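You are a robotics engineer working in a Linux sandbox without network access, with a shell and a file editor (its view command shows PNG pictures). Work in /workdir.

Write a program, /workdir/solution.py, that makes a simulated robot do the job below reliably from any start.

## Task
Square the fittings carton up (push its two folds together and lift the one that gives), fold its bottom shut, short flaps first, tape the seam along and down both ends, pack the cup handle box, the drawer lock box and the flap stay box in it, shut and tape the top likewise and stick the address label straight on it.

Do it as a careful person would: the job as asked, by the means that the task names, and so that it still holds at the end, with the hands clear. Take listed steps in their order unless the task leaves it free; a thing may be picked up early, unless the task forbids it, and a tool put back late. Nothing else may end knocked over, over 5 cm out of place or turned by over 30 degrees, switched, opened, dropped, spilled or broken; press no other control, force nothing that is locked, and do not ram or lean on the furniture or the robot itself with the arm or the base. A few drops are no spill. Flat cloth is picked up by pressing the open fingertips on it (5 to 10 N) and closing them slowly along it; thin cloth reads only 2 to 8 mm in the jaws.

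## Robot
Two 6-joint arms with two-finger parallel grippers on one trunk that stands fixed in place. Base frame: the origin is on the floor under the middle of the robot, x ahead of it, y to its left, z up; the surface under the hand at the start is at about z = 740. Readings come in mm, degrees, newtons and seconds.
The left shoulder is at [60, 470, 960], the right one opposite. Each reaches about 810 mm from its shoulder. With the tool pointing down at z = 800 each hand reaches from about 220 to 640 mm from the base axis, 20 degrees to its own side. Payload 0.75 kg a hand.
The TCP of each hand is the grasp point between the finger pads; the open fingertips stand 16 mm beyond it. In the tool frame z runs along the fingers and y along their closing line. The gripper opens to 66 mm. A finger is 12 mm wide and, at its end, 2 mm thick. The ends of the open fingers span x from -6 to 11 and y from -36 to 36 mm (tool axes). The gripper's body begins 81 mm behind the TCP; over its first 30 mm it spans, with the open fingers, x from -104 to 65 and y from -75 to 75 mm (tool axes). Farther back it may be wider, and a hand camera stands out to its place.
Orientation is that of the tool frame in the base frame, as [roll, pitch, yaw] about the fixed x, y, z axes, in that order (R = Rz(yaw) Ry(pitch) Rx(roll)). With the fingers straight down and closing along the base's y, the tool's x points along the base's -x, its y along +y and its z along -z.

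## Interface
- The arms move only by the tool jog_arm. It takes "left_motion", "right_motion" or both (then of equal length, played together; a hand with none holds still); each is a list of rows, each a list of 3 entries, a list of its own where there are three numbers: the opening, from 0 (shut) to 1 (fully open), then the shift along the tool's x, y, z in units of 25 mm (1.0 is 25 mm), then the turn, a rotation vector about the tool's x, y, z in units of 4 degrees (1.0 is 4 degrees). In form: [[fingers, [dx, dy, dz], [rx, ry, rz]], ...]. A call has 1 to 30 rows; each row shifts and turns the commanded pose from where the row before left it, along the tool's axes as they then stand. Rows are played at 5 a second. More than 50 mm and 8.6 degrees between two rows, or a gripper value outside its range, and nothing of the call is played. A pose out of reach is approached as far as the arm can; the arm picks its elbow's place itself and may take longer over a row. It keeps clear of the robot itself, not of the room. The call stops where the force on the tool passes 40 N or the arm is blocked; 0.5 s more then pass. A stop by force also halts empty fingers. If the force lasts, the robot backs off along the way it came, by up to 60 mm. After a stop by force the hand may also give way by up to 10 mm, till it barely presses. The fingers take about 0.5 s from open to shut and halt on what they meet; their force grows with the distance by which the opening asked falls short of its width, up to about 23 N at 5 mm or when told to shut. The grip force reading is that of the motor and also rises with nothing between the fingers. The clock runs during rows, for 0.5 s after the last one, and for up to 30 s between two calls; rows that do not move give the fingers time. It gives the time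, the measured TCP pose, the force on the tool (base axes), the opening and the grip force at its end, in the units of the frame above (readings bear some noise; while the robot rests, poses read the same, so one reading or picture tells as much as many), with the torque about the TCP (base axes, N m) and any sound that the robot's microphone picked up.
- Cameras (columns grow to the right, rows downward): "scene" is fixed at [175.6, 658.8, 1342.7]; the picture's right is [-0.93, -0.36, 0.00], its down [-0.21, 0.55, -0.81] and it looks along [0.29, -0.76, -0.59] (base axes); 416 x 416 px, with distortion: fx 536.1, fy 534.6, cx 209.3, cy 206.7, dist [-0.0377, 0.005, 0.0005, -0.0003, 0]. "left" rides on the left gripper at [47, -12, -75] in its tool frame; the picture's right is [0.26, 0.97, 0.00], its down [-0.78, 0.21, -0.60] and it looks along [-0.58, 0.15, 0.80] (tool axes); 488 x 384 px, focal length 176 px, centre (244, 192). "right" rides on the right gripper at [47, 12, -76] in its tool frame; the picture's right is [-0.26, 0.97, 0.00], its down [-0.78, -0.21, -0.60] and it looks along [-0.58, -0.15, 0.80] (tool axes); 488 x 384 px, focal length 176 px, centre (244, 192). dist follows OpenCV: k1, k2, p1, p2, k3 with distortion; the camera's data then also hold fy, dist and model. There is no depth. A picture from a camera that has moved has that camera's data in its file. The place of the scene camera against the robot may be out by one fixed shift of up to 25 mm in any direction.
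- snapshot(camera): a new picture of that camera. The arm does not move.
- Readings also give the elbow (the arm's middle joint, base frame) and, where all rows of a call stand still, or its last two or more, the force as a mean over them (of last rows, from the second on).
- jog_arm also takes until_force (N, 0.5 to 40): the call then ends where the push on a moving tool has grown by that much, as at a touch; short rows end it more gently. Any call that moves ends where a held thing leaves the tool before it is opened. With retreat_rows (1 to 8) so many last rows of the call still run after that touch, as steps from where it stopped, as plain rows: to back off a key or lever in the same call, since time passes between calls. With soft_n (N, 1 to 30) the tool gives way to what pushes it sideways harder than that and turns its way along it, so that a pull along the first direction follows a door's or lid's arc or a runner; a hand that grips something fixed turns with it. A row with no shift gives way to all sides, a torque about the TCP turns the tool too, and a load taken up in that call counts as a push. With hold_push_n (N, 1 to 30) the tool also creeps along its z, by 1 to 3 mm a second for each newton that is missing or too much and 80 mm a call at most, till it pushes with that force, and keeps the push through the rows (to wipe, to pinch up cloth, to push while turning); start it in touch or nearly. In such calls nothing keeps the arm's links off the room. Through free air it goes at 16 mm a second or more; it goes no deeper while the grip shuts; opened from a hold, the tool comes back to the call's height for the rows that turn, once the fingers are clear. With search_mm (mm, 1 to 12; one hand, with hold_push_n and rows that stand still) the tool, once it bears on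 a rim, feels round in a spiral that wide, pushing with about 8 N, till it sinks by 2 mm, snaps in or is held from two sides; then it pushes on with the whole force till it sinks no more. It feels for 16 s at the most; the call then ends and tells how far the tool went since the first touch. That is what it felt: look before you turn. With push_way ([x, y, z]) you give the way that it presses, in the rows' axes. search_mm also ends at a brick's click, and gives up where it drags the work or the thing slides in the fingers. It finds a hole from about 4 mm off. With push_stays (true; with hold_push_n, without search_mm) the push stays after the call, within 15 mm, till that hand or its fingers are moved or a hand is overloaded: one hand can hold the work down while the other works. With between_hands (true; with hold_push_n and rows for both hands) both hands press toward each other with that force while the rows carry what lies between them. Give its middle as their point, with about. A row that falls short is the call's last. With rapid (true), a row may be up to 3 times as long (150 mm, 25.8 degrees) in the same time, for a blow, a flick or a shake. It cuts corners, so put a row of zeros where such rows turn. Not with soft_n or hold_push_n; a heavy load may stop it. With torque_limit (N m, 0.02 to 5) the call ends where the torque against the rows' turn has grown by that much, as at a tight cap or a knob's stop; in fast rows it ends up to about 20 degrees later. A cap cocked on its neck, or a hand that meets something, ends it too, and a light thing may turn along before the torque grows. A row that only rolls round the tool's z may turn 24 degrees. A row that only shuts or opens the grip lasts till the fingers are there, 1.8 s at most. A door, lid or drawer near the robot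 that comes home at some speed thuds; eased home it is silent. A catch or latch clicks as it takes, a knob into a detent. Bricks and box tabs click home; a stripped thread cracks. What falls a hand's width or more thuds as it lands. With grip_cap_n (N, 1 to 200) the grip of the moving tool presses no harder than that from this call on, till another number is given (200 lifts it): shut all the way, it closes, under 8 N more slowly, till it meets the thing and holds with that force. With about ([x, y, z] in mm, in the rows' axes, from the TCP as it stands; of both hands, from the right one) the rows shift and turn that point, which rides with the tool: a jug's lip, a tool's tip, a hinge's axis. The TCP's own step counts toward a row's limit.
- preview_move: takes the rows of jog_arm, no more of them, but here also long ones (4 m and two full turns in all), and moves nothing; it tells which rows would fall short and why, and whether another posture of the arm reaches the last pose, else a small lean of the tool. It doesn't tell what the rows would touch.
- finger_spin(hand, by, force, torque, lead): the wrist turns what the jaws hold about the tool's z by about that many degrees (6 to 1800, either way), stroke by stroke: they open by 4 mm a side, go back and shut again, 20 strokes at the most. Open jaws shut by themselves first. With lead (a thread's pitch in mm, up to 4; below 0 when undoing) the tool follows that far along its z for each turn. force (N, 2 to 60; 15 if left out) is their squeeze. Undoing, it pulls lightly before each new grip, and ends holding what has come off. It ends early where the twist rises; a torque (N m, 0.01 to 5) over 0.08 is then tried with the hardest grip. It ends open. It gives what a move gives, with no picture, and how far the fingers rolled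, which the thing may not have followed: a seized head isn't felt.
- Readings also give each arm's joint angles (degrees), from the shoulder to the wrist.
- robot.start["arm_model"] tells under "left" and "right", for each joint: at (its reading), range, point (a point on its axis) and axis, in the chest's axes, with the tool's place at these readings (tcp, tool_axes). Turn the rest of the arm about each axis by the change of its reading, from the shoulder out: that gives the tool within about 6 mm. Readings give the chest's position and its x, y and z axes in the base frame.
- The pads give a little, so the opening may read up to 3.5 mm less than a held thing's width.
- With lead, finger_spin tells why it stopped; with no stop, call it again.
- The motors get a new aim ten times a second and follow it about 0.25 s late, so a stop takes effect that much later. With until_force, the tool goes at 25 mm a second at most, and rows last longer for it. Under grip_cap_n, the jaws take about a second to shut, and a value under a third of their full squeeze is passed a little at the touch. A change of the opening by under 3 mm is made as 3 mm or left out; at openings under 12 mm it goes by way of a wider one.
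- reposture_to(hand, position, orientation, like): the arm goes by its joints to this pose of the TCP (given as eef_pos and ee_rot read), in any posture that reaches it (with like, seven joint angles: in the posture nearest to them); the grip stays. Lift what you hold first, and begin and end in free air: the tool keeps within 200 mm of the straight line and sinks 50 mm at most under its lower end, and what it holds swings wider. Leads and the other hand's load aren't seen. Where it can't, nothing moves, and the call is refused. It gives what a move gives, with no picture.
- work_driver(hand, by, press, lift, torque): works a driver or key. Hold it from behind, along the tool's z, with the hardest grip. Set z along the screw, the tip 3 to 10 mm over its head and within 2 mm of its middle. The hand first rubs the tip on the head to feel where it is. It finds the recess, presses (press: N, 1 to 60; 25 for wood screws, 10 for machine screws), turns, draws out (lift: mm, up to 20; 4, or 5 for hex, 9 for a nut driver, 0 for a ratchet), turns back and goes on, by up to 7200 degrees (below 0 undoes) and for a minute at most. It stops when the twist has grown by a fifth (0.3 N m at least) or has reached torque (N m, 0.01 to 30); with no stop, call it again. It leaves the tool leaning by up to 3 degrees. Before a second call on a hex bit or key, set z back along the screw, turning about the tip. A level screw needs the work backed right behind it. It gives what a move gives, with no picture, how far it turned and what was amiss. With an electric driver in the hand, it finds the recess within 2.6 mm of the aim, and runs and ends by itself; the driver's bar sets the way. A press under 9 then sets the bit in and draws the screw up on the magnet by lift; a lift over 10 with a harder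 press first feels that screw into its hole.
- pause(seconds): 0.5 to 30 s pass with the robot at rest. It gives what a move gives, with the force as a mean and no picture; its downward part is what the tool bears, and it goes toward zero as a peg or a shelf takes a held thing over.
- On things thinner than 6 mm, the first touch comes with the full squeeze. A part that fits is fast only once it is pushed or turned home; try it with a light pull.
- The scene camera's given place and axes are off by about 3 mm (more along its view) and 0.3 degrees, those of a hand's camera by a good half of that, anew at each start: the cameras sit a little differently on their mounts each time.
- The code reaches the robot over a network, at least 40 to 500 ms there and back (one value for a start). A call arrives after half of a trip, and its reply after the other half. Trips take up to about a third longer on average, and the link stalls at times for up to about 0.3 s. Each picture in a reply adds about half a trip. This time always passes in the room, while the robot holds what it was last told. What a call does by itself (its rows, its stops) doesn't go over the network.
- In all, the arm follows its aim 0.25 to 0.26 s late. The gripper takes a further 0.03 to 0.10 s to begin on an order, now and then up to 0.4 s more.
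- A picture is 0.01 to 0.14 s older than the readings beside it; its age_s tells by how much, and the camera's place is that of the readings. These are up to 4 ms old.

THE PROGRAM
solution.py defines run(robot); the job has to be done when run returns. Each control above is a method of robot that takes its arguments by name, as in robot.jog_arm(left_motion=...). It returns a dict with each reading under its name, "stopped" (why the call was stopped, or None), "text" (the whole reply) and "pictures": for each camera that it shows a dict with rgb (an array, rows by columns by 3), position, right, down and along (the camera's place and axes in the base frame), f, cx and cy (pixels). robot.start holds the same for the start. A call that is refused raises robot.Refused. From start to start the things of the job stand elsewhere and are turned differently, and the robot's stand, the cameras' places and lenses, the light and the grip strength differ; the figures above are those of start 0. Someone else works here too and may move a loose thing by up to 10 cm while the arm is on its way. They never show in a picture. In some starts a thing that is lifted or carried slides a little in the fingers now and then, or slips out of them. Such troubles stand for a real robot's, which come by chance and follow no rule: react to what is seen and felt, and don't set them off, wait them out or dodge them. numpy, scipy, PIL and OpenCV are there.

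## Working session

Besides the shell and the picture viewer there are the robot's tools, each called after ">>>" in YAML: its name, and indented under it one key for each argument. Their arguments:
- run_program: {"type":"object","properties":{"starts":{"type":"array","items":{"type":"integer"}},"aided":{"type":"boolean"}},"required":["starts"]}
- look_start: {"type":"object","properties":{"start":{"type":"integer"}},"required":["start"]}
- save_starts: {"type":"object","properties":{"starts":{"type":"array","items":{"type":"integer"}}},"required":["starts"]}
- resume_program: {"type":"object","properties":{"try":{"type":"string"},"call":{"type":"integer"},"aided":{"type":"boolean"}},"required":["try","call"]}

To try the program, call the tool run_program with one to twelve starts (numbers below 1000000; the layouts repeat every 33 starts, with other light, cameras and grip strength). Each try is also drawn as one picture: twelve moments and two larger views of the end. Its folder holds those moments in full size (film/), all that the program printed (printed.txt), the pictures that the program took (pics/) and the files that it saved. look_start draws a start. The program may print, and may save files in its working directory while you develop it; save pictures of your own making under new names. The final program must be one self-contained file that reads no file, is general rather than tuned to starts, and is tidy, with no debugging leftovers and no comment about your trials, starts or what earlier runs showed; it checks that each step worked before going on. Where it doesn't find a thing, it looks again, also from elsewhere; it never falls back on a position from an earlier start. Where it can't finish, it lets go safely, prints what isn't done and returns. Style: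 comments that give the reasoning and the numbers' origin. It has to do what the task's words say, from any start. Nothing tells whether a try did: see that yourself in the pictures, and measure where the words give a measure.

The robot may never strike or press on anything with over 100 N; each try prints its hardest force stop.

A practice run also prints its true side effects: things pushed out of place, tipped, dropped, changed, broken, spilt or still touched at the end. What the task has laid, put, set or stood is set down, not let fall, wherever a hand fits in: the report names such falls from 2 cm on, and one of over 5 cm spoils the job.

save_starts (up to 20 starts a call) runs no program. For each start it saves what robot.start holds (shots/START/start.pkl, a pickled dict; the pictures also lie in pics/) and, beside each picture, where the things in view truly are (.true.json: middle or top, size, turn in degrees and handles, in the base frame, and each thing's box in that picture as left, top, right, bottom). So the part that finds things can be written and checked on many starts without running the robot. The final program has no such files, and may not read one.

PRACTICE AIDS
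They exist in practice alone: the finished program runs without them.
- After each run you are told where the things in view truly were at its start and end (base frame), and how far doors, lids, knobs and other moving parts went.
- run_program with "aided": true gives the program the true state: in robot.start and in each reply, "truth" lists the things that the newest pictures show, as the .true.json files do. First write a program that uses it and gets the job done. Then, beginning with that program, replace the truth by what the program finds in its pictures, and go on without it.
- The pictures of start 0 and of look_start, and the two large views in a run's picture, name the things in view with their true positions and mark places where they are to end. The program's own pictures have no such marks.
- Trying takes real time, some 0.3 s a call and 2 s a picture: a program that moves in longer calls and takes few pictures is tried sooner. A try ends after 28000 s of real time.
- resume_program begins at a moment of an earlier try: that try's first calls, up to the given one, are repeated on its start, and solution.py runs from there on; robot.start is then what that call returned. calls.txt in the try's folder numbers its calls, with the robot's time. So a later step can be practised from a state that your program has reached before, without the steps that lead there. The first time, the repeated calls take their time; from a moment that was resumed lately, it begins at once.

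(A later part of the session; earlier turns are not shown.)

```bash
cd /workdir && cat src/3_things.py
```

```text
# ---------------------------------------------------------------- the things and their shapes

CORNERS = np.array(list(product((-0.5, 0.5), repeat=3)))
RING = np.array([(cos(a), sin(a), z) for a in range(0, 360, 15) for z in (-0.5, 0.5)])
BOXES = {"blue": (85, 52, 40), "red": (90, 45, 35), "green": (100, 55, 42)}   # in the order of packing
BOX_NAMES = {"blue": "drawer lock box", "red": "flap stay box", "green": "cup handle box"}


def placed(parts, p, R):
    return [p + corners @ R.T for corners in parts]


class Block(NamedTuple):
    """A cuboid that stands on the table, its length along the yaw."""
    x: float
    y: float
    yaw: float
    length: float
    width: float
    height: float

    def at(self, along=0.0, across=0.0, z=TABLE):
        return point(self, z) + heading(self.yaw) * along + heading(self.yaw + 90) * across

    def corners(self):
        return self.at(z=TABLE + self.height / 2) + CORNERS * self[3:] @ turn(Z, self.yaw).T

    def rim(self):
        """Points round its foot."""
        return np.array([self.at(a * self.length, b * self.width) for side in (-0.5, 0.5)
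                         for share in np.linspace(-0.5, 0.5, 9) for a, b in ((side, share), (share, side))])

    def distance(self, points):
        beyond = np.abs((points - self.at(z=TABLE + self.height / 2)) @ turn(Z, self.yaw)) - np.divide(self[3:], 2)
        return float(np.linalg.norm(np.maximum(beyond, 0), axis=-1).min())


def hand(aim):
    """Points on the outside of the fingers, the rail and the two cameras."""
    fingers = [(x * (8 + 0.35 * back), y * (aim.gap / 2 + 3 + 0.4 * back), -back)
               for back in range(0, 73, 8) for x in (-1, 0, 1) for y in (-1, 1)]
    rest = [*product((0, 43), range(-75, 76, 25), [-97]), *product((65,), (-25, 25), [-97]),
            *product((-104,), (-22, 22), (-116, -156))]
    return aim.p + np.array(fingers + rest) @ aim.R.T


# The carton's walls are 220 and 150 long and 101 high; the flaps are 76 deep and the board 3 thick.
LONG, SHORT, FLAP = 220.0, 150.0, 76.0
HINGE_LONG, HINGE_SHORT = 50.5, 47.0   # from the walls' middle
STRAIGHT, SHUT = (0, 0, 0), (90, 90, 90)


def carton_parts(shear, upper, lower):
    """Walls and flaps round the z axis, the long walls along x. Shear is the angle at the first fold:
    0 flat, 90 square. upper and lower tell how far the short flaps and each long one are folded."""
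    slant = SHORT * heading(180 - shear)
    folds = np.array([X * LONG, X * LONG + slant, slant, 0 * X]) - (X * LONG + slant) / 2
    parts = []
    for k in range(4):
        a, b = folds[k], folds[(k + 1) % 4]
        along = unit(b - a)
        out, hinge = np.array([along[1], -along[0], 0]), HINGE_LONG if k % 2 else HINGE_SHORT
        middle, length = (a + b) / 2 + 1.5 * out, size(b - a)
        parts.append(middle + CORNERS @ [along * (length + 3), out * 3, Z * 2 * hinge])
        for up, angles in ((Z, upper), (-Z, lower)):
            angle = angles[(0, 1, 0, 2)[k]]
            way, face = up * cos(angle) - out * sin(angle), out * cos(angle) + up * sin(angle)
            parts.append(middle + up * hinge + way * FLAP / 2 + CORNERS @ [along * (length - 4), face * 3, way * FLAP])
    return parts


class Carton(NamedTuple):
    """The carton, with its long walls along the yaw. It stands with one end up, or it lies on a long
    wall: then `upper` is the end that points away from the robot when the yaw is 90."""
    x: float
    y: float
    yaw: float
    shear: float = 90.0
    short: float = 0.0        # how far the upper flaps are folded
    long_left: float = 0.0
    long_right: float = 0.0
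    lying: float = 0.0
    lower_shut: float = 0.0

    @property
    def u(self):
        return heading(self.yaw)

    @property
    def n(self):
        return heading(self.yaw - 90)

    @property
    def middle(self):
        """The middle of the walls."""
        if self.lying:
            return point(self, TABLE + 3.5 + SHORT / 2 * sin(self.shear))
        return point(self, TABLE + (52.5 if self.lower_shut else 126.0))

    def parts(self):
        R = np.column_stack([self.u, Z, self.n]) if self.lying else turn(Z, self.yaw)
        return placed(carton_parts(self.shear, self[4:7], SHUT if self.lower_shut else STRAIGHT), self.middle, R)

    def put(self, xy, yaw):
        return self._replace(x=xy[0], y=xy[1], yaw=yaw)


# The tape gun in its own axes: from the handle's middle, x to the head, y to the side of the roll.
GUN = [CORNERS * (128, 18, 30) + (3, 0, 0), RING * (52, 52, 48) + (129, 24, 0)]
ROLLER = np.array([236.0, -32.5, 0])


class Gun(NamedTuple):
    """The tape gun on the table; `side` is 1 with the roll on its left, -1 when it is turned over."""
    x: float
    y: float
    yaw: float
    side: float = 1.0

    def pose(self):
        return point(self, TABLE + 29), turn(Z, self.yaw) @ np.diag([1, self.side, self.side])


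def feeder_shape(numbers):
    """The dark feeder, 118 by 120 and 73 high, hidden in part by the label that sticks out at its front."""
    feeder = Block(*numbers, 116, 118, 73)
    return [feeder.corners()], [feeder.at(-26, 0, 815.5) + CORNERS * (114, 76, 0) @ turn(Z, feeder.yaw).T]


# ---------------------------------------------------------------- finding them

def find_table(views):
    """The table's near edge (x) and left edge (y): beyond them it is dark or coloured.
    What lies in the robot's shadow or out of sight isn't counted on."""
    grid, votes = level_grid((130, 560), (-450, 600), TABLE), -0.1
    for view in views:
        pale = np.where(view.saturation > 0.22, -1, np.clip((view.light - 0.52) / 0.1, -1, 1))
        votes += view.sample(np.where(view.evidence("card", *BOXES) > 0, 0.1, pale), grid)
    votes = np.clip(votes, -1, 1)
    near = np.cumsum(votes[:140].sum(0)).argmin()
    left = np.cumsum(votes[:, near:].sum(1)).argmax()
    return grid[left, near, :2]


def find_feeder(views, xs, ys):
    match = Match(views, [view.darkness() for view in views], feeder_shape)
    numbers = max((match.best([(*xy, yaw) for yaw in range(-45, 46, 15)], (10, 10, 8), 2)
                   for xy in match.spots(45, 110, 4, xs, ys)), key=match.agreement)
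    demand(match.agreement(numbers) > 0.5, "the label feeder isn't to be seen")
    return Block(*numbers, 118, 120, 75)


def find_box(views, colour, feeder, near=None):
    """A box on any of its faces; close to `near`, if that is given."""
    length, width, height = BOXES[colour]
    behind = np.concatenate(feeder_shape(feeder[:3]))
    match = Match(views, [view.evidence(colour, filled=True, behind=behind) for view in views], lambda box: ([Block(*box).corners()],))
    if near:
        found = [match.refine(near, (6, 6, 6, 0, 0, 0))]
    else:
        faces = ((length, width, height), (length, height, width), (width, height, length))
        found = [match.best([(*xy, yaw, *face) for yaw in range(0, 180, 30)], (8, 8, 15, 0, 0, 0), 2)
                 for xy in match.spots(20, 60) for face in faces]
    box = max(found, key=match.agreement)
    demand(match.agreement(box) > 0.6, f"the {BOX_NAMES[colour]} isn't to be seen")
    return Block(*box)


def find_gun(views, near=None):
    match = Match(views, [view.evidence("red", "tape") for view in views], lambda gun: (placed(GUN, *Gun(*gun).pose()),))
    if near:
        gun = match.refine(near, (6, 6, 3, 0))
    else:   # the roll is what shows most
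        gun = match.best([(*(xy - heading(yaw)[:2] * 125), yaw, side) for xy in match.spots(30, 100)
                          for yaw in range(0, 360, 20) for side in (1, -1)], (15, 15, 8, 0), 6)
    demand(match.agreement(gun) > 0.7, "the tape gun isn't to be seen")
    return Gun(gun[0], gun[1], wrap(gun[2]), gun[3])


def find_carton(views, *expected):
    """The carton in one of the expected states, near its expected place or else anywhere."""
    match = Match(views, [view.evidence("card") for view in views], lambda carton: (Carton(*carton).parts(),))

    def spread(carton):   # only long flaps that have been creased and aren't taped can stand at any angle
        loose = 8 * (10 < carton.long_left < 80)
        return 8, 8, 4, 0 if carton.lower_shut or carton.long_left > 80 else 4, 0, loose, loose, 0, 0

    found = [match.refine(carton, spread(carton)) for carton in expected]
    if max(map(match.agreement, found)) < 0.9:
        found += [match.best([carton.put(xy, carton.yaw + by) for xy in match.spots(40, 200, 2) for by in range(-90, 90, 20)],
                             np.multiply(spread(carton), 2)) for carton in expected]
    carton = max(found, key=match.agreement)
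    demand(match.agreement(carton) > 0.8, "the carton isn't to be seen as it should be")
    return Carton(*carton)


def find_flat_carton(views):
    """The flat carton, its yaw towards the fold that has the short wall on top. The outline is the same
    either way round; the slots between the flaps, 150 from that fold, tell which."""
    carton = find_carton(views, Carton(400, -250, 90, shear=3, lying=1))

    def slots(side):
        grid = np.array([[point(carton, 751) + carton.u * side * along + carton.n * across for along in range(25, 46)]
                         for across in (*range(-120, -60, 4), *range(60, 120, 4))])
        lights = [view.sample(view.light, grid) for view in views]
        return np.mean([1 - row.min() / np.median(row) for light in lights for row in light if row.min() > 0])

    return carton if slots(1) > slots(-1) else carton._replace(yaw=carton.yaw + 180)
```

```bash
cd /workdir && cat src/4_job.py
```

```text
# ---------------------------------------------------------------- the job

# Survey poses: the tips' place, the way and angle of the lean, and a roll about the fingers. Between
# them every joint turns widely, and both cameras see the leaflet, the boxes and the carton.
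SURVEY = {"left": [((300, 230, 980), 0, -12, 0), ((400, 330, 970), -75, 40, 0), ((450, 150, 940), -100, 25, -30),
                   ((350, 30, 950), -10, 35, 0), ((300, 120, 1000), 30, 20, 20), ((430, 200, 1010), -30, -5, 0)],
          "right": [((300, -300, 980), 0, -12, 0), ((420, -470, 970), 60, 35, 0), ((470, -300, 950), 100, 25, 30),
                    ((340, -240, 950), 15, 35, 0), ((300, -400, 1000), -25, 15, -20), ((430, -480, 1010), 20, -5, 0)]}


def gaze(target, way, tilt, far):
    """The fingers point at the target: the camera sees best along them."""
    R = lean(heading(way), tilt)
    return Aim(target - R @ (20, 0, far), R)


def reachable(arm, aims, room=5):
    aims = [aims] if isinstance(aims, Aim) else aims
    return any(arm.follow(q, aims[1:]) > room for q in arm.solve(*aims[0][:2]))


class Hands:
    """Ways of moving and looking that all the steps share."""

    def __init__(self, robot):
        self.body = Body(robot)
        self.left, self.right = self.arms = self.body.arms
        self.move = self.body.move

    def both(self, pose, *stations):
        """The plan that takes each arm through pose(arm, *station) for each station."""
        return {arm: [pose(arm, *station) for station in stations] for arm in self.arms}

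    def approach(self, plan, **options):
        """Through free air to the plan's first aims, and on through the rest, ready for exact work."""
        self.body.enter(plan)
        self.move(plan, **options)
        self.body.trim(*plan)

    def look(self, plan):
        self.body.enter(plan)
        return self.pictures(*plan)

    def pictures(self, *arms):
        return [self.body.picture(arm) for arm in arms]

    def grip(self, arm, gap=0):
        self.move({arm: arm.aim.opened(gap)}, rest=3)

    def rest(self, *arms):
        """Up, and out of the way of the other arm."""
        for arm in arms:
            self.rise(arm)
            self.body.enter({arm: Aim(np.array([310, 140 * arm.side + 190 * arm.side + (arm.side - 1) * 60, 1000.0]), lean(X, 0), JAWS)})

    def rise(self, arm, z=1010):
        """Straight up, as far as the reach allows."""
        for top in np.arange(z, arm.aim.p[2], -30):
            if arm.follow(arm.q, [arm.aim.moved(Z * (top - arm.aim.p[2]))]) > 0:
                return self.move({arm: Aim(point(arm.aim.p, top), arm.aim.R)})

    def withdraw(self):
        """After a hitch: lets go, and backs out along the fingers."""
        self.body.take_stock()
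        for arm in self.arms:
            for way_out in (lambda: self.grip(arm, min(JAWS, self.body.gap(arm) + 25)),
                            lambda: self.move({arm: arm.aim.moved(Z * 15 - arm.aim.R[:, 2] * 50)}, mm=12),
                            lambda: self.rest(arm)):
                with suppress(Hitch):
                    way_out()

    def attempt(self, step, *arguments, tries=4):
        """Every step begins by looking, so after a hitch it can simply be begun again."""
        for tries_left in range(tries - 1, -1, -1):
            try:
                return step(*arguments)
            except Hitch as hitch:
                print(f"{step.__name__.replace('_', ' ')}: {hitch}")
                self.withdraw()
                if not tries_left:
                    raise


class Bench(Hands):
    """What is known of the things on the table, and the handling of the small boxes."""

    def survey(self):
        views = self.pictures(*self.arms)
        for poses in zip(SURVEY["left"], SURVEY["right"]):
            views += self.look({arm: Aim(np.array(p, float), lean(heading(way), tilt) @ turn(Z, roll))
                                for arm, (p, way, tilt, roll) in zip(self.arms, poses)})
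        demand(calibrate(self.arms, views) > 40, "too little is to be seen to check the arms by")
        self.body.take_stock_of_offsets()
        self.near_edge, self.left_edge = find_table(views)
        self.feeder = find_feeder(views[::2], (self.near_edge + 120, 780), (-100, self.left_edge - 40))
        self.boxes = {colour: find_box(views[2::2], colour, self.feeder) for colour in BOXES}
        self.gun = self.gun_home = find_gun(views[1::2])
        self.carton = find_flat_carton(views[1::2])
        # The carton is worked on as near as the table's edge and the robot's chest allow.
        self.work_x = max(325, self.near_edge + 95)

    def sweep(self, arm):
        """Views of this arm's side of the table, for a thing that isn't where it was."""
        self.rest(*self.arms)
        return [view for p, way, tilt, roll in SURVEY[arm.name]
                for view in self.look({arm: Aim(np.array(p, float) + Z * 60, lean(heading(way), tilt) @ turn(Z, roll))})]

    def obstacles(self, but=None):
        label = Block(*self.feeder.at(-70)[:2], self.feeder.yaw, 28, 76, 76)
        return [self.feeder, label] + [box for colour, box in self.boxes.items() if colour != but]

    def clear(self, aims, but=None, margin=4):
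        return all(thing.distance(hand(aim)) > margin for aim in aims for thing in self.obstacles(but))

    def drag(self, routes, top):
        """Presses the shut fingertips on a thing's top, at this height, and draws it along the routes."""
        self.approach({arm: [route[0].moved(Z * 90), route[0].moved(Z * 25)] for arm, route in routes.items()})
        self.move({arm: route[0]._replace(push=-7 * Z).moved(-2 * Z) for arm, route in routes.items()}, mm=6)
        sunk = {arm: np.clip(self.body.pose(arm)[0][2] - top, -4, 4) for arm in routes}
        self.move({arm: [aim._replace(push=3 * unit(route[-1].p - route[0].p + 1e-3) - 10 * Z).moved(sunk[arm] * Z) for aim in route]
                   for arm, route in routes.items()}, mm=14, degrees=5)
        self.move({arm: [Aim(arm.aim.p + Z * up, arm.aim.R) for up in (5, 90)] for arm in routes}, mm=20)

    def pressing(self, arm, places, top, but=None):
        """Aims for dragging through these places, leaning no more than the reach asks; None if there are none."""
        for tilt, swing in product((15, 30, 45, 55), (0, 25, -25)):
            route = [Aim(point(xy, top), lean(heading(bearing(point(xy, 0) - arm.shoulder) + swing), tilt), 0) for xy in places]
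            if reachable(arm, [route[0].moved(Z * 90), *route, route[-1].moved(Z * 90)]) and self.clear(route, but):
                return route
        return None

    # ---- boxes

    def grip_on(self, box, way, offset, tilt=0, slack=20):
        """Jaws across the box, their pads 4 to 20 below its top, `offset` from its middle along `way`."""
        way = heading(box.yaw + way)
        return Aim(point(box.at() + way * offset, TABLE + box.height - 21), lean(way, tilt), min(JAWS, box.width + slack))

    def can_grip(self, colour, aim):
        return reachable(self.left, [aim.moved(Z * 90), aim]) and self.clear([aim], colour)

    def locate(self, colour):
        """Looks at a box from above its last place, and for it if it isn't there."""
        box = self.boxes[colour]
        way = bearing(box.at() - self.left.shoulder)
        views = self.look({self.left: next(aim for aim in (gaze(box.at(), way, tilt, 190) for tilt in range(10, 80, 10))
                                           if reachable(self.left, aim))})
        try:
            self.boxes[colour] = find_box(views, colour, self.feeder)
        except Hitch:
            self.boxes[colour] = find_box(self.sweep(self.left), colour, self.feeder)

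    def take(self, colour, *grip):
        """Grips a box, after a last look from just above it."""
        arm, box = self.left, self.boxes[colour]
        self.rise(arm, 880)
        self.approach({arm: [self.grip_on(box, *grip).moved(Z * up) for up in (120, 70)]})
        seen = self.boxes[colour] = find_box(self.pictures(arm), colour, self.feeder, box)
        demand(size(np.subtract(seen, box)[:3]) < 15, f"the {BOX_NAMES[colour]} has been moved")
        aim = self.grip_on(seen, *grip)
        self.approach({arm: aim.moved(Z * 32)}, mm=15)
        self.move({arm: aim}, mm=10)
        self.grip(arm)
        demand(abs(self.body.gap(arm) - box.width + 2) < 5, f"the {BOX_NAMES[colour]} isn't in the jaws")

    def parking(self, colour):
        """Places on the left of the table, clear of the hands' work on the carton; the nearest first."""
        box = self.boxes[colour]
        spots = [box._replace(x=x, y=y, yaw=yaw) for x in np.arange(260, 640, 15) for y in np.arange(200, 420, 15) for yaw in (0, 45, 90, 135)]
        return (spot for spot in sorted(spots, key=lambda spot: size(np.subtract(spot, box)[:2]) + abs(wrap(spot.yaw - box.yaw, 180)) / 2)
                if self.parked(colour, spot, 8))

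    def parked(self, colour, box, margin=0):
        rim = box.rim()
        return (rim[:, 1].min() > 165 + margin and box.y < self.left_edge - 25 - margin and box.x > self.near_edge + 25 + margin
                and all(thing.distance(rim) > 15 + 2 * margin for thing in self.obstacles(colour))
                and any(self.can_grip(colour, self.grip_on(box, way, 28, 0, 20 + 2 * margin)) for way in (0, 180))
                and all(self.parked_box_stays_free(other, colour, box) for other in self.boxes if other != colour))

    def parked_box_stays_free(self, other, colour, box):
        neighbour = self.boxes[other]
        return neighbour.y < 190 or all(box.distance(hand(self.grip_on(neighbour, way, 28))) > 4 for way in (0, 180))

    def park(self, colour):
        """Sets a box aside. One that the fingers can't get round is first drawn out by its top."""
        self.locate(colour)
        for _ in range(3):
            box = self.boxes[colour]
            if self.parked(colour, box):
                return
            grips = [(way, offset, tilt, slack) for slack, tilt, offset, way in product((20, 9), (0, 20, 35), (0, 20, -20), (0, 180))
                     if self.can_grip(colour, self.grip_on(box, way, offset, tilt, slack))]
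            for spot, grip, by in ((spot, grip, by) for spot in islice(self.parking(colour), 12) for grip in grips for by in (0, 180)):
                spot = spot._replace(yaw=spot.yaw + by)
                start, end = self.grip_on(box, *grip), self.grip_on(spot, *grip)
                passed = [thing.height for thing in self.obstacles(colour)
                          if thing.distance(np.linspace(box.at(), spot.at(), 12)) < 70]
                route = [aim.moved(Z * up).opened(0) for aim, up in zip((start, start, end, end), (0, *[max(passed, default=12) + 15] * 2, 12))]
                if self.can_grip(colour, end) and reachable(self.left, [start.moved(Z * 120), *route]):
                    self.take(colour, *grip)
                    self.boxes[colour] = box._replace(x=(box.x + spot.x) / 2, y=(box.y + spot.y) / 2)
                    self.move({self.left: route[1:]}, mm=25, holding=box.width)
                    self.move({self.left: end.opened(0)}, mm=5, rest=0)
                    self.grip(self.left, end.gap)
                    self.move({self.left: end.moved(Z * 90)}, mm=20)
                    self.boxes[colour] = spot
                    self.boxes[colour] = find_box(self.pictures(self.left), colour, self.feeder, spot)
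                    break
            else:
                self.draw_out(colour)
        demand(self.parked(colour, self.boxes[colour]), f"the {BOX_NAMES[colour]} is still in the way")

    def draw_out(self, colour):
        box = self.boxes[colour]
        home = bearing(self.left.shoulder - box.at())
        for way in home + np.array([0, 30, -30, 60, -60, 90, -90]):
            places = np.linspace(box.at(), box.at() + 70 * heading(way), 4)
            swept = np.concatenate([box.rim() + place - box.at() for place in places[1:]])
            route = self.pressing(self.left, places - 10 * heading(way), TABLE + box.height, colour)
            if route and all(thing.distance(swept) > 3 for thing in self.obstacles(colour)):
                self.drag({self.left: route}, TABLE + box.height)
                self.boxes[colour] = box._replace(x=places[-1, 0], y=places[-1, 1])
                return self.locate(colour)
        raise Hitch(f"the {BOX_NAMES[colour]} can't be got at")

    def clear_the_way(self):
        for colour in sorted(self.boxes, key=lambda colour: size(self.boxes[colour].at() - (250, 300, TABLE))):
            if not self.parked(colour, self.boxes[colour]):
                self.attempt(self.park, colour)
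```

```bash
cd /workdir && cat exp.py
```

```text
from lib import *
def down(yaw): return frame(-Z,y=[np.cos(np.radians(yaw)),np.sin(np.radians(yaw)),0])
def best_down(h,p,yaw):
    return min((down(yaw),down(yaw+180)),key=lambda R:abs(ik(h,p,R)[5]))
def park(b,name,to,yaw):
    for _ in range(3):
        t=b.truth[name]; c=np.array(t['centre']); R=best_down('left',c,t['yaw']+90); c[2]=765
        b.move(left=[(c+[0,0,90],R,1.0)],quiet=True); b.move(left=(c,R),v=15,quiet=True)
        if np.linalg.norm((b.truth[name]['centre']-c)[:2])<6: break
        b.move(left=[(c+[0,0,90],R,1.0)],quiet=True)
    b.move(left=(c,R,0.0),hold=3,quiet=True)
    p=np.array([*to,765.]); R2=best_down('left',p,yaw+90)
    b.move(left=[(c+[0,0,70],R),(p+[0,0,70],R2),(p+Z*20,R2)],quiet=True); b.move(left=[(p,R2),(p,R2),(p,R2,1.0)],v=10,hold=3,quiet=True); b.move(left=(p+[0,0,100],R2),quiet=True)
def carton(b):
    t=b.truth['fittings carton']; return np.array(t['centre']),b.truth['fittings carton left wall']['now']
def look(b,h,target,frm,up,d=130,tilt=52):
    """camera at target+frm*d; target lands in the upper half of the picture; up: where the picture's top points"""
    v=unit(frm); R=frame(-v,up)@rot(Y,tilt); p=np.asarray(target)+v*d-R@np.array([47,12*SG[h],-76])
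    return p,R
def gun(b,cam='right'):
    b.snap(cam); t=b.truth['red tape gun']; p,R=b.pose('right')
    c=R.T@(np.array(t['centre'])-p); h=R.T@(np.array(t['handles'][0])-p); d=c-h
    say('   gun',t['centre'],t['yaw'],t['tilt'],'in tool: h',h.round(1),'c-h',d.round(1),'pivot %.1f inplane %.1f'%(np.degrees(np.arctan2(d[0],d[2])),np.degrees(np.arcsin(d[1]/np.linalg.norm(d)))))
def gunpose(b):
    t=b.truth['red tape gun']; return t
ROLLER=np.array([236,-32.5,0.])
def grab_gun(b,beta=50,x0=20,H=np.array([315,-599,769.]),yaw=10):
    a=np.radians(yaw); hd=np.array([np.cos(a),np.sin(a),0]); side=np.cross(Z,hd); Rg=np.column_stack([hd,side,Z])
    G=H+hd*x0-Z*7; R=lean(hd,beta)
    b.move(right=(G+Z*110,R)); b.move(right=[(G+Z*30,R)],v=20); b.move(right=[(G,R)],v=10,hold=2); b.move(right=(G,R,0.0),hold=5,grip_cap_n=200)
    p,Rt=b.pose('right'); p=p+side*((H-p)@side)
    b.mem['gr']=(Rg.T@(p-H),Rg.T@R)
    P=H+hd*248; P[2]=740
    b.move(right=[(P+rot(side,an)@(G-P)+Z*2,rot(side,an)@R) for an in range(10,61,10)],v=15,w=4)
    b.move(right=(b.aim['right'][0]+Z*30-hd*30,None))
def gunat(b,roller,u,alpha):
    """hand pose for the roller's centre, travel direction u, gun angle alpha (0: head along u, -90: head down)"""
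    u=unit(u); a=np.radians(alpha); x=u*np.cos(a)+Z*np.sin(a); y=u*np.sin(a)-Z*np.cos(a); Rg=np.column_stack([x,y,np.cross(x,y)])
    g,Rr=b.mem['gr']; return np.asarray(roller,float)+Rg@(g-ROLLER),Rg@Rr
def gun2(b,cam='right'):
    b.snap(cam); t=b.truth['red tape gun']; p,R=b.pose('right'); g,Rr=b.mem['gr']; Rg=R@Rr.T; o=p-Rg@g
    c=Rg.T@(np.array(t['centre'])-o); h=Rg.T@(np.array(t['handles'][0])-o); d=c-h
    say('   gun',t['centre'],'slip h',h.round(1),'out %.1f in %.1f'%(np.degrees(np.arctan2(d[2],d[0])),np.degrees(np.arctan2(d[1],d[0]))-10.3))
def square(b,x,yA):
    RL=lean(-Y,48); RR=lean(Y,40)
    A=np.array([x,yA+2,746.]); B=np.array([x,yA-372,745.]); C=np.array([x,yA-220,743.])
    b.move(left=(tip(A+[0,10,120],RL),RL),right=(tip(B+[0,-15,120],RR),RR),quiet=True)
    b.move(left=(tip(A+[0,12,0],RL),RL),right=(tip(B+[0,-15,0],RR),RR),v=15,hold=0,quiet=True)
    b.move(left=(tip(A+[0,-10,0],RL),RL),right=(tip(B+[0,10,0],RR),RR),v=5,hold=1,quiet=True)
    def at(th,r=150): t=np.radians(th); return C+np.array([0,-r*np.cos(t),r*np.sin(t)])
    b.move(right=[(tip(at(th)+Y*dy,RR),RR) for th,dy in ((10,20),(20,20),(30,20),(40,15),(50,5),(70,0),(85,0),(97,0))],v=8); b.show()
    b.move(right=[(tip(at(th),RR),RR) for th in (85,70,55,40)]+[(tip(at(40,190),RR),RR)],v=12); b.show()
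    return A
def overbend(b,x,A):
    PR=lambda y,z,t:(tip([x,y,z],lean(Y,t)),lean(Y,t))
    c,th=carton(b)
    def P(th,dz=0,dy=0): t=np.radians(th); return PR(c[1]-60-150*np.cos(t)+dy,747+150*np.sin(t)+dz+2,25)
    b.move(right=[(b.aim['right'][0]+Z*60,None),P(th,30)],quiet=True); b.move(right=[P(th,-3)],v=8); b.show()
    b.move(right=[P(a,-4,5) for a in np.linspace(th,88,6)],v=8); b.show()
    RL=b.aim['left'][1]; b.move(left=[(tip(A+[0,70,20],RL),RL),(tip(A+[0,140,140],RL),RL)]); b.show()
    b.move(right=[P(a,-4) for a in np.linspace(88,136,8)],v=8); b.show()
    b.move(right=[P(a,4) for a in np.linspace(134,90,8)]+[P(90,40)],v=12,hold=3); b.show()
def clamp_pose(h,c,ang,lam,gap):
    s=-SG[h]; Q=rot(Y,ang); R=Q@lean(-s*Y,90-lam); return tip(np.asarray(c,float)+Y*s*gap,R),R
def squeeze(b,x,yC,th,gam,e,push=3):
    C=np.array([x,yC,743.]); g=np.radians(gam); w=np.radians(th-gam); wall=np.array([0,-np.cos(w),np.sin(w)])
    A=C+222*np.array([0,np.cos(g),np.sin(g)])+wall*7; B=C+150*wall; d=unit(B-A)
    RL=lean(-Y,90-e); RR=lean(Y,40+gam*0.7)
    return (tip(A+d*push,RL,x=-6),RL),(tip(B-d*push,RR),RR)
def flap_pose(h,c,u,a,r=48,zh=913,ln=18,off=4):
    s=-SG[h]; a=np.radians(a); o=u*s; R=rot(np.cross(Z,o),ln)@frame(-Z,-np.cross(u,Z))
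    return tip(np.array([c[0],c[1],zh])+o*111+r*(Z*np.cos(a)-o*np.sin(a))+off*(o*np.cos(a)+Z*np.sin(a)),R),R,0.0
def hdg(a): return np.array([np.cos(np.radians(a)),np.sin(np.radians(a)),0])
def clamp2(h,c,psi,ang,lam,gap):
    """ang 0: D405 up; lam>0 tilts the hand toward its D405 side"""
    s=-SG[h]; u=hdg(psi); R=rot(u,ang)@lean(-s*u,90-lam); return tip(np.asarray(c,float)+u*s*gap,R),R
def both(b,f,L,**k): return b.move(**{h:[f(h,*a) for a in L] for h in HANDS},**k)
def flap2(c,o,half,zh,a,R,r=50,off=4):
    a=np.radians(a); return tip(np.array([c[0],c[1],zh])+o*half+r*(Z*np.cos(a)-o*np.sin(a))+off*(o*np.cos(a)+Z*np.sin(a)),R),R,0.0
def cstate(b,dflt=(360,-130,911,135)):
    if os.environ.get('DRY'): return np.array(dflt[:3],float),dflt[3]
    t=b.truth['fittings carton inside']; return np.array(t['top']),t['yaw']%180
def grab_gun2(b,beta=45,x0=30,H=np.array([315,-599,769.]),yaw=10):
    hd=hdg(yaw); side=np.cross(Z,hd); Rg=np.column_stack([hd,side,Z])
    G=H+hd*x0-Z*7; R=lean(hd,beta,True)
    b.move(right=(G+Z*150,None,1.0))
    b.repost('right',G+Z*110+hd*40,lean(hd,20,True),1)
    b.move(right=[(G+Z*35,R)],v=20); b.trim('right'); b.move(right=[(G,R)],v=10,hold=2); b.move(right=(G,R,0.0),hold=5,grip_cap_n=200)
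    p,Rt=b.pose('right'); p=p+side*((H-p)@side)
    b.mem['gr']=(Rg.T@(p-H),Rg.T@R)
    P=H+hd*248; P[2]=740
    b.move(right=[(P+rot(side,an)@(G-P)+Z*2,rot(side,an)@R) for an in range(10,61,10)],v=15,w=4)
    b.move(right=(b.aim['right'][0]+Z*30-hd*50,None))
def drag_gun(b,H,yaw,H2,yaw2):
    P=lambda H,yaw,dz=0,g=None:(np.array([*H,764.+dz])+hdg(yaw)*35,lean(hdg(yaw),0),g)
    b.move(right=[P(H,yaw,130,1.0),P(H,yaw,50)]); b.trim('right'); b.move(right=P(H,yaw),v=15); b.move(right=P(H,yaw,0,0.0),hold=4,grip_cap_n=200)
    b.move(right=P(H2,yaw2,1),v=12); b.move(right=P(H2,yaw2,0,1.0),hold=3); b.move(right=P(H2,yaw2,120))
def GG(b,C,u):
    def G(s,z,al,f=0,d=0):
        p,R=gunat(b,C+u*s+Z*z,u,al); dd=u*np.cos(np.radians(d))+Z*np.sin(np.radians(d))
        return p,R,0.0,np.r_[dd*f,C+u*s+Z*z-p]
    return G
def roller(b,C,u):
    p,R=b.pose('right'); g,Rr=b.mem['gr']; Rg=R@Rr.T; r=p+Rg@(ROLLER-g); t=b.truth['red tape gun']; n=np.cross(u,Z); B=np.array([u,n,Z])
    d=unit(np.array(t['centre'])-t['handles'][0]); d0=Rg@hdg(10.3); ax=np.cross(d0,d); Rt=Rot.from_rotvec(ax).as_matrix()@Rg
    rt=np.array(t['centre'])+Rt@(ROLLER-np.array([93.4,17,0]))
    al=lambda Rg:np.degrees(np.arctan2(Rg[2,0],Rg[:,0]@u))
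    say('   roller by hand',(B@(r-C)).round(1),'al %.1f'%al(Rg),' by truth',(B@(rt-C)).round(),'al %.1f'%al(Rt))
def put_gun(b,H=np.array([400,-620,769.]),yaw=10):
    hd=hdg(yaw); side=np.cross(Z,hd); g,Rr=b.mem['gr']; Rg=np.column_stack([hd,side,Z]); G=H+Rg@g; R=Rg@Rr
    P=H+hd*248; P[2]=740; sw=lambda an,dz=0:(P+rot(side,an)@(G-P)+Z*dz,rot(side,an)@R)
    b.move(right=[gunat(b,[450,-400,900],hdg(90),-90),gunat(b,[440,-480,800],hdg(30),-90),gunat(b,[480,-540,790],hdg(330),-80),(sw(60,30)[0]-hd*50,sw(60)[1])],w=6)
    b.move(right=[sw(60,20)]+[sw(an,4) for an in (60,50,40,30,20,10)]+[sw(0,1)],v=15,w=4); b.move(right=sw(0,0)+(1.0,),hold=3)
    b.move(right=[(G+Z*35,R),(G+Z*110+hd*40,lean(hd,20,True))])
    b.repost('right',G+Z*150,lean(hd,0),1)
def tape(b,c,psi,top,z0=-58):
    u=hdg(psi); n=hdg(psi-90); C=np.array([c[0],c[1],top]); G=GG(b,C,u); A=-150
    RL=lean(-u,40)
    def L(z,f=0,s=80): return tip(C+u*s+Z*z,RL),RL,1.0,-Z*f
    b.move(left=L(65)); b.trim('left'); b.move(left=[L(40,5),L(20,12),L(3,14)],v=8); b.show()
    b.move(right=G(-135,z0,-90),v=12); b.trim('right'); b.move(right=[G(-124,z0,-90),G(-124,z0,-90,11)],v=4,hold=2); roller(b,C,u)
    b.move(right=[G(-124,-20,-90,12),G(-124,-8,-90,10)],v=8)
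    b.move(right=[G(*a) for a in ((-124,-2,-90,5),(-124,6,-90,3),(-122,15,-90,2),(-113,14,-90,2,-45),(-108,12,-90,8,-80))],v=4,hold=0)
    b.move(right=[G(-20,12,-90,8,-90)],v=10); roller(b,C,u)
    RS=lean(-hdg(70),55)
    def S(z,f=0,s=20,m=52): return tip(C+u*s+n*m+Z*z,RS),RS,0.0,-Z*f
    b.move(left=[L(3,0),L(60),S(90,0,100,90),S(25)]); b.trim('left'); b.move(left=[S(4,12)],v=8)
    b.move(right=[G(30,12,-115,8,-90),G(80,12,A,8,-90)],v=16,w=4)
    b.move(right=[G(100,12,A,8,-90),G(122,10,A,6,-90),G(124,-8,A,9,180),G(124,z0,A,9,180)],v=5,w=3); roller(b,C,u)
    for al in (-138,-130,-124,-116):
        r=b.move(right=G(124,z0,al,7,180),v=8,w=3)
        if 'snap' in r.get('heard',''): break
    b.move(right=[G(150,z0,al),G(160,50,-100),G(-170,50,-90)]); b.snap('scene')
    b.move(left=(b.aim['left'][0]+[0,60,80],None))

def CP(h,c,psi,ang,lam,gap,f=0): return clamp2(h,c,psi,ang,lam,gap)+(1.0,hdg(psi)*SG[h]*f)
def slide(b,c0,psi0,c1,psi1,z=868,F=12):
    c0=np.r_[c0,z]; c1=np.r_[c1,z+4]
    b.repost('left',*clamp2('left',c0+Z*80,psi0,0,32,150),-1); b.repost('right',*clamp2('right',c0+Z*80,psi0,0,32,150),1)
    both(b,CP,[(c0,psi0,0,32,135)]); b.trim(); both(b,CP,[(c0,psi0,0,32,118),(c0,psi0,0,32,114,F)],v=8)
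    both(b,CP,[(c0+(c1-c0)*t,psi0+(psi1-psi0)*t,0,l,113,F) for t,l in ((.25,20),(.5,10),(.75,10),(1,10))],v=15,w=4)
    both(b,CP,[(c1,psi1,0,10,113),(c1,psi1,0,10,140)],v=10); b.snap('scene'); b.show()
def roll(b,W,a,off,a0,a1,to,lam1=15,F=15,low=-54):
    """W wall centre, a: unit vector to the top flaps, off: clamp point offset"""
    m=np.cross(Y,a); K=np.array([a*i+m*j-off for i in (127,low) for j in (77,-77)]); c0=W+off; L=[]; lam0=0 if a0 else 15
    for t in np.linspace(0,1,7):
        Q=rot(Y,(a1-a0)*t); c=c0+(np.r_[to,0]+Q@off-c0)*t; c[2]=740-(K@Q.T)[:,2].min()+12; L.append((c,90,a0+(a1-a0)*t,lam0+(lam1-lam0)*t))
    both(b,CP,[(c0,90,a0,lam0,140)]); b.trim(); both(b,CP,[(c0,90,a0,lam0,116),(c0,90,a0,lam0,112,F)],v=8)
    both(b,CP,[x+(112,F) for x in L],v=12,w=5); e=(L[-1][0]-Z*12,)+L[-1][1:]
    both(b,CP,[e+(112,F)],v=6); b.show(); both(b,CP,[e+(112,),e+(140,)],v=10); b.snap('scene'); b.show()
BOX={'cup handle box':(100,55,42),'drawer lock box':(85,52,40),'flap stay box':(90,45,35)}
def pack(b,name,c,psi,uu,nn,e,lam,zf,roll=0):
    L,W,H=BOX[name]; t=b.truth[name]; p=np.array(t['centre']); d=hdg(t['yaw']); p[2]=740+H-4
    d=min((d,-d),key=lambda d:abs(ik('left',p,lean(d,0))[5]-30)); R=lean(d,0); p=p+d*e
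    b.move(left=[(p+Z*200,R,1.0),(p+Z*50,R)],quiet=True); b.trim('left'); b.move(left=(p,R),v=15); b.move(left=(p,R,0.0),hold=4,grip_cap_n=200)
    u=hdg(psi); n=hdg(psi-90); R2=rot(n,roll)@lean(n,lam); q=np.r_[c[:2],0]+u*uu+n*nn
    z=zf+(L/2+e)*np.sin(np.radians(lam))+(H-4)*np.cos(np.radians(lam))
    b.move(left=[(p+Z*60,R),(q+Z*990+u*220,R2),(q+Z*990,R2)],quiet=True); b.trim('left'); b.snap('left')
    b.move(left=(q+Z*(z+40),R2),v=15); b.snap('left');  b.move(left=(q+Z*z,R2),v=6,hold=2); b.snap('scene'); b.show(); say('   held',b.truth[name]['centre'],b.truth[name]['tilt'])
    b.move(left=(q+Z*z,R2,(W+8)/66),hold=3); b.move(left=(q+Z*960,R2),v=20); b.snap('left'); b.show(); t=b.truth[name]; say('   set',t['centre'],t['yaw'],t['tilt'])
    b.move(left=(q+Z*990+u*200,R2),quiet=True)
def shorts(b,c,psi,zh):
    u=hdg(psi); n=hdg(psi-90); C=np.array([c[0],c[1],zh])
    def P(h,uu,z,gap,ln,f=0,a=0):
        """inner fingertip at uu,z"""
        o=-SG[h]*u; R=rot(np.cross(Z,o),ln)@frame(-Z,-n); w=rot(np.cross(Z,o),ln)@o
        return tip(C+o*uu+Z*z+w*gap/2,R),R,gap/66,-f*(o*np.cos(np.radians(a))+Z*np.sin(np.radians(a)))
    def A(a,r=48,off=4,ln=18,f=3):
        t=np.radians(a); return (111-r*np.sin(t)+off*np.cos(t),r*np.cos(t)+off*np.sin(t),48,ln,f,a)
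    both(b,P,[(165,110,48,18),(140,55,48,18)]); b.trim()
    both(b,P,[A(0,50,10,18,0)]+[A(a,50-a/8,4,18-a/7) for a in range(15,91,15)],v=10); b.show()
    both(b,P,[(73,-10,48,0),(73,-33,48,0)],v=8); b.show()
    both(b,P,[(86,-33,30,0),(96,-33,17,0)],v=4,hold=3); b.show()
    both(b,P,[(73,-33,48,0),(73,-33,48,0),(73,37,48,0),(100,110,48,20)],v=10); b.snap('scene'); b.show()
def yawto(b,c,psi0,T,psi1,z):
    c=np.array([c[0],c[1],z]); T=np.array([T[0],T[1],z])
    def pin(c,psi,dz=0,g=None):
        n=hdg(psi-90); return c-n*77+Z*dz,best_down('right',c-n*77,psi-90),g
    b.move(left=(b.aim['left'][0]+[0,90,40],None))
    b.move(right=[pin(c,psi0,70,0.6),pin(c,psi0,45)]); b.trim('right'); b.move(right=pin(c,psi0),v=15); b.move(right=pin(c,psi0,0,0.0),hold=3,grip_cap_n=200)
    b.move(right=[pin(c+(T-c)*k/6,psi0+(psi1-psi0)*k/6,0.5) for k in range(1,7)],v=15,w=5); b.move(right=pin(T,psi1,0,0.5),hold=3); b.move(right=pin(T,psi1,70)); b.snap('scene'); b.show()
def longs(b,c,psi,zh):
    u=hdg(psi); n=hdg(psi-90); RR={'left':lean(-Y,45),'right':lean(Y,45)}; ex={'left':0,'right':0}
    def lf(h,a,f=0,r=62,off=4):
        o=-SG[h]*n; return flap2(c,o,77,zh,a,RR[h],r,off)+(-f*(o*np.cos(np.radians(a))+Z*np.sin(np.radians(a)))-o*ex[h],)
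    both(b,lf,[(0,0,125,30),(0,0,62,30)]); b.trim()
    for a,f in ((0,0),(10,6.5),(18,7.5),(27,7.5),(38,7.5),(50,7.5),(63,7.5),(77,7.5),(90,8)):
        both(b,lf,[(a,f,64-a/10)],v=6,quiet=a not in(27,90))
        if a: ex['left']+=0.14*(b.pose('left')[0]-b.aim['left'][0])@n
    b.show(); ex['left']=0
    both(b,lf,[(90,5,55),(75,4,55),(60,2,55),(40,0,55,8),(30,0,70,40)],v=10); b.snap('scene'); b.show()
def LP(p,d,phi,g=None,sg=1):
    """fingertips at p, pointing along d and phi below the horizontal, closing axis in the upright plane"""
    z=unit(d)*np.cos(np.radians(phi))-Z*np.sin(np.radians(phi)); R=frame(z,sg*np.cross(Z,d)); return tip(p,R),R,g
def lab(b,cam='right'):
    b.snap(cam); t=b.truth['address label']; say('   label',t['centre'],t['yaw'],t['tilt'],t['foot_top_z'])
```

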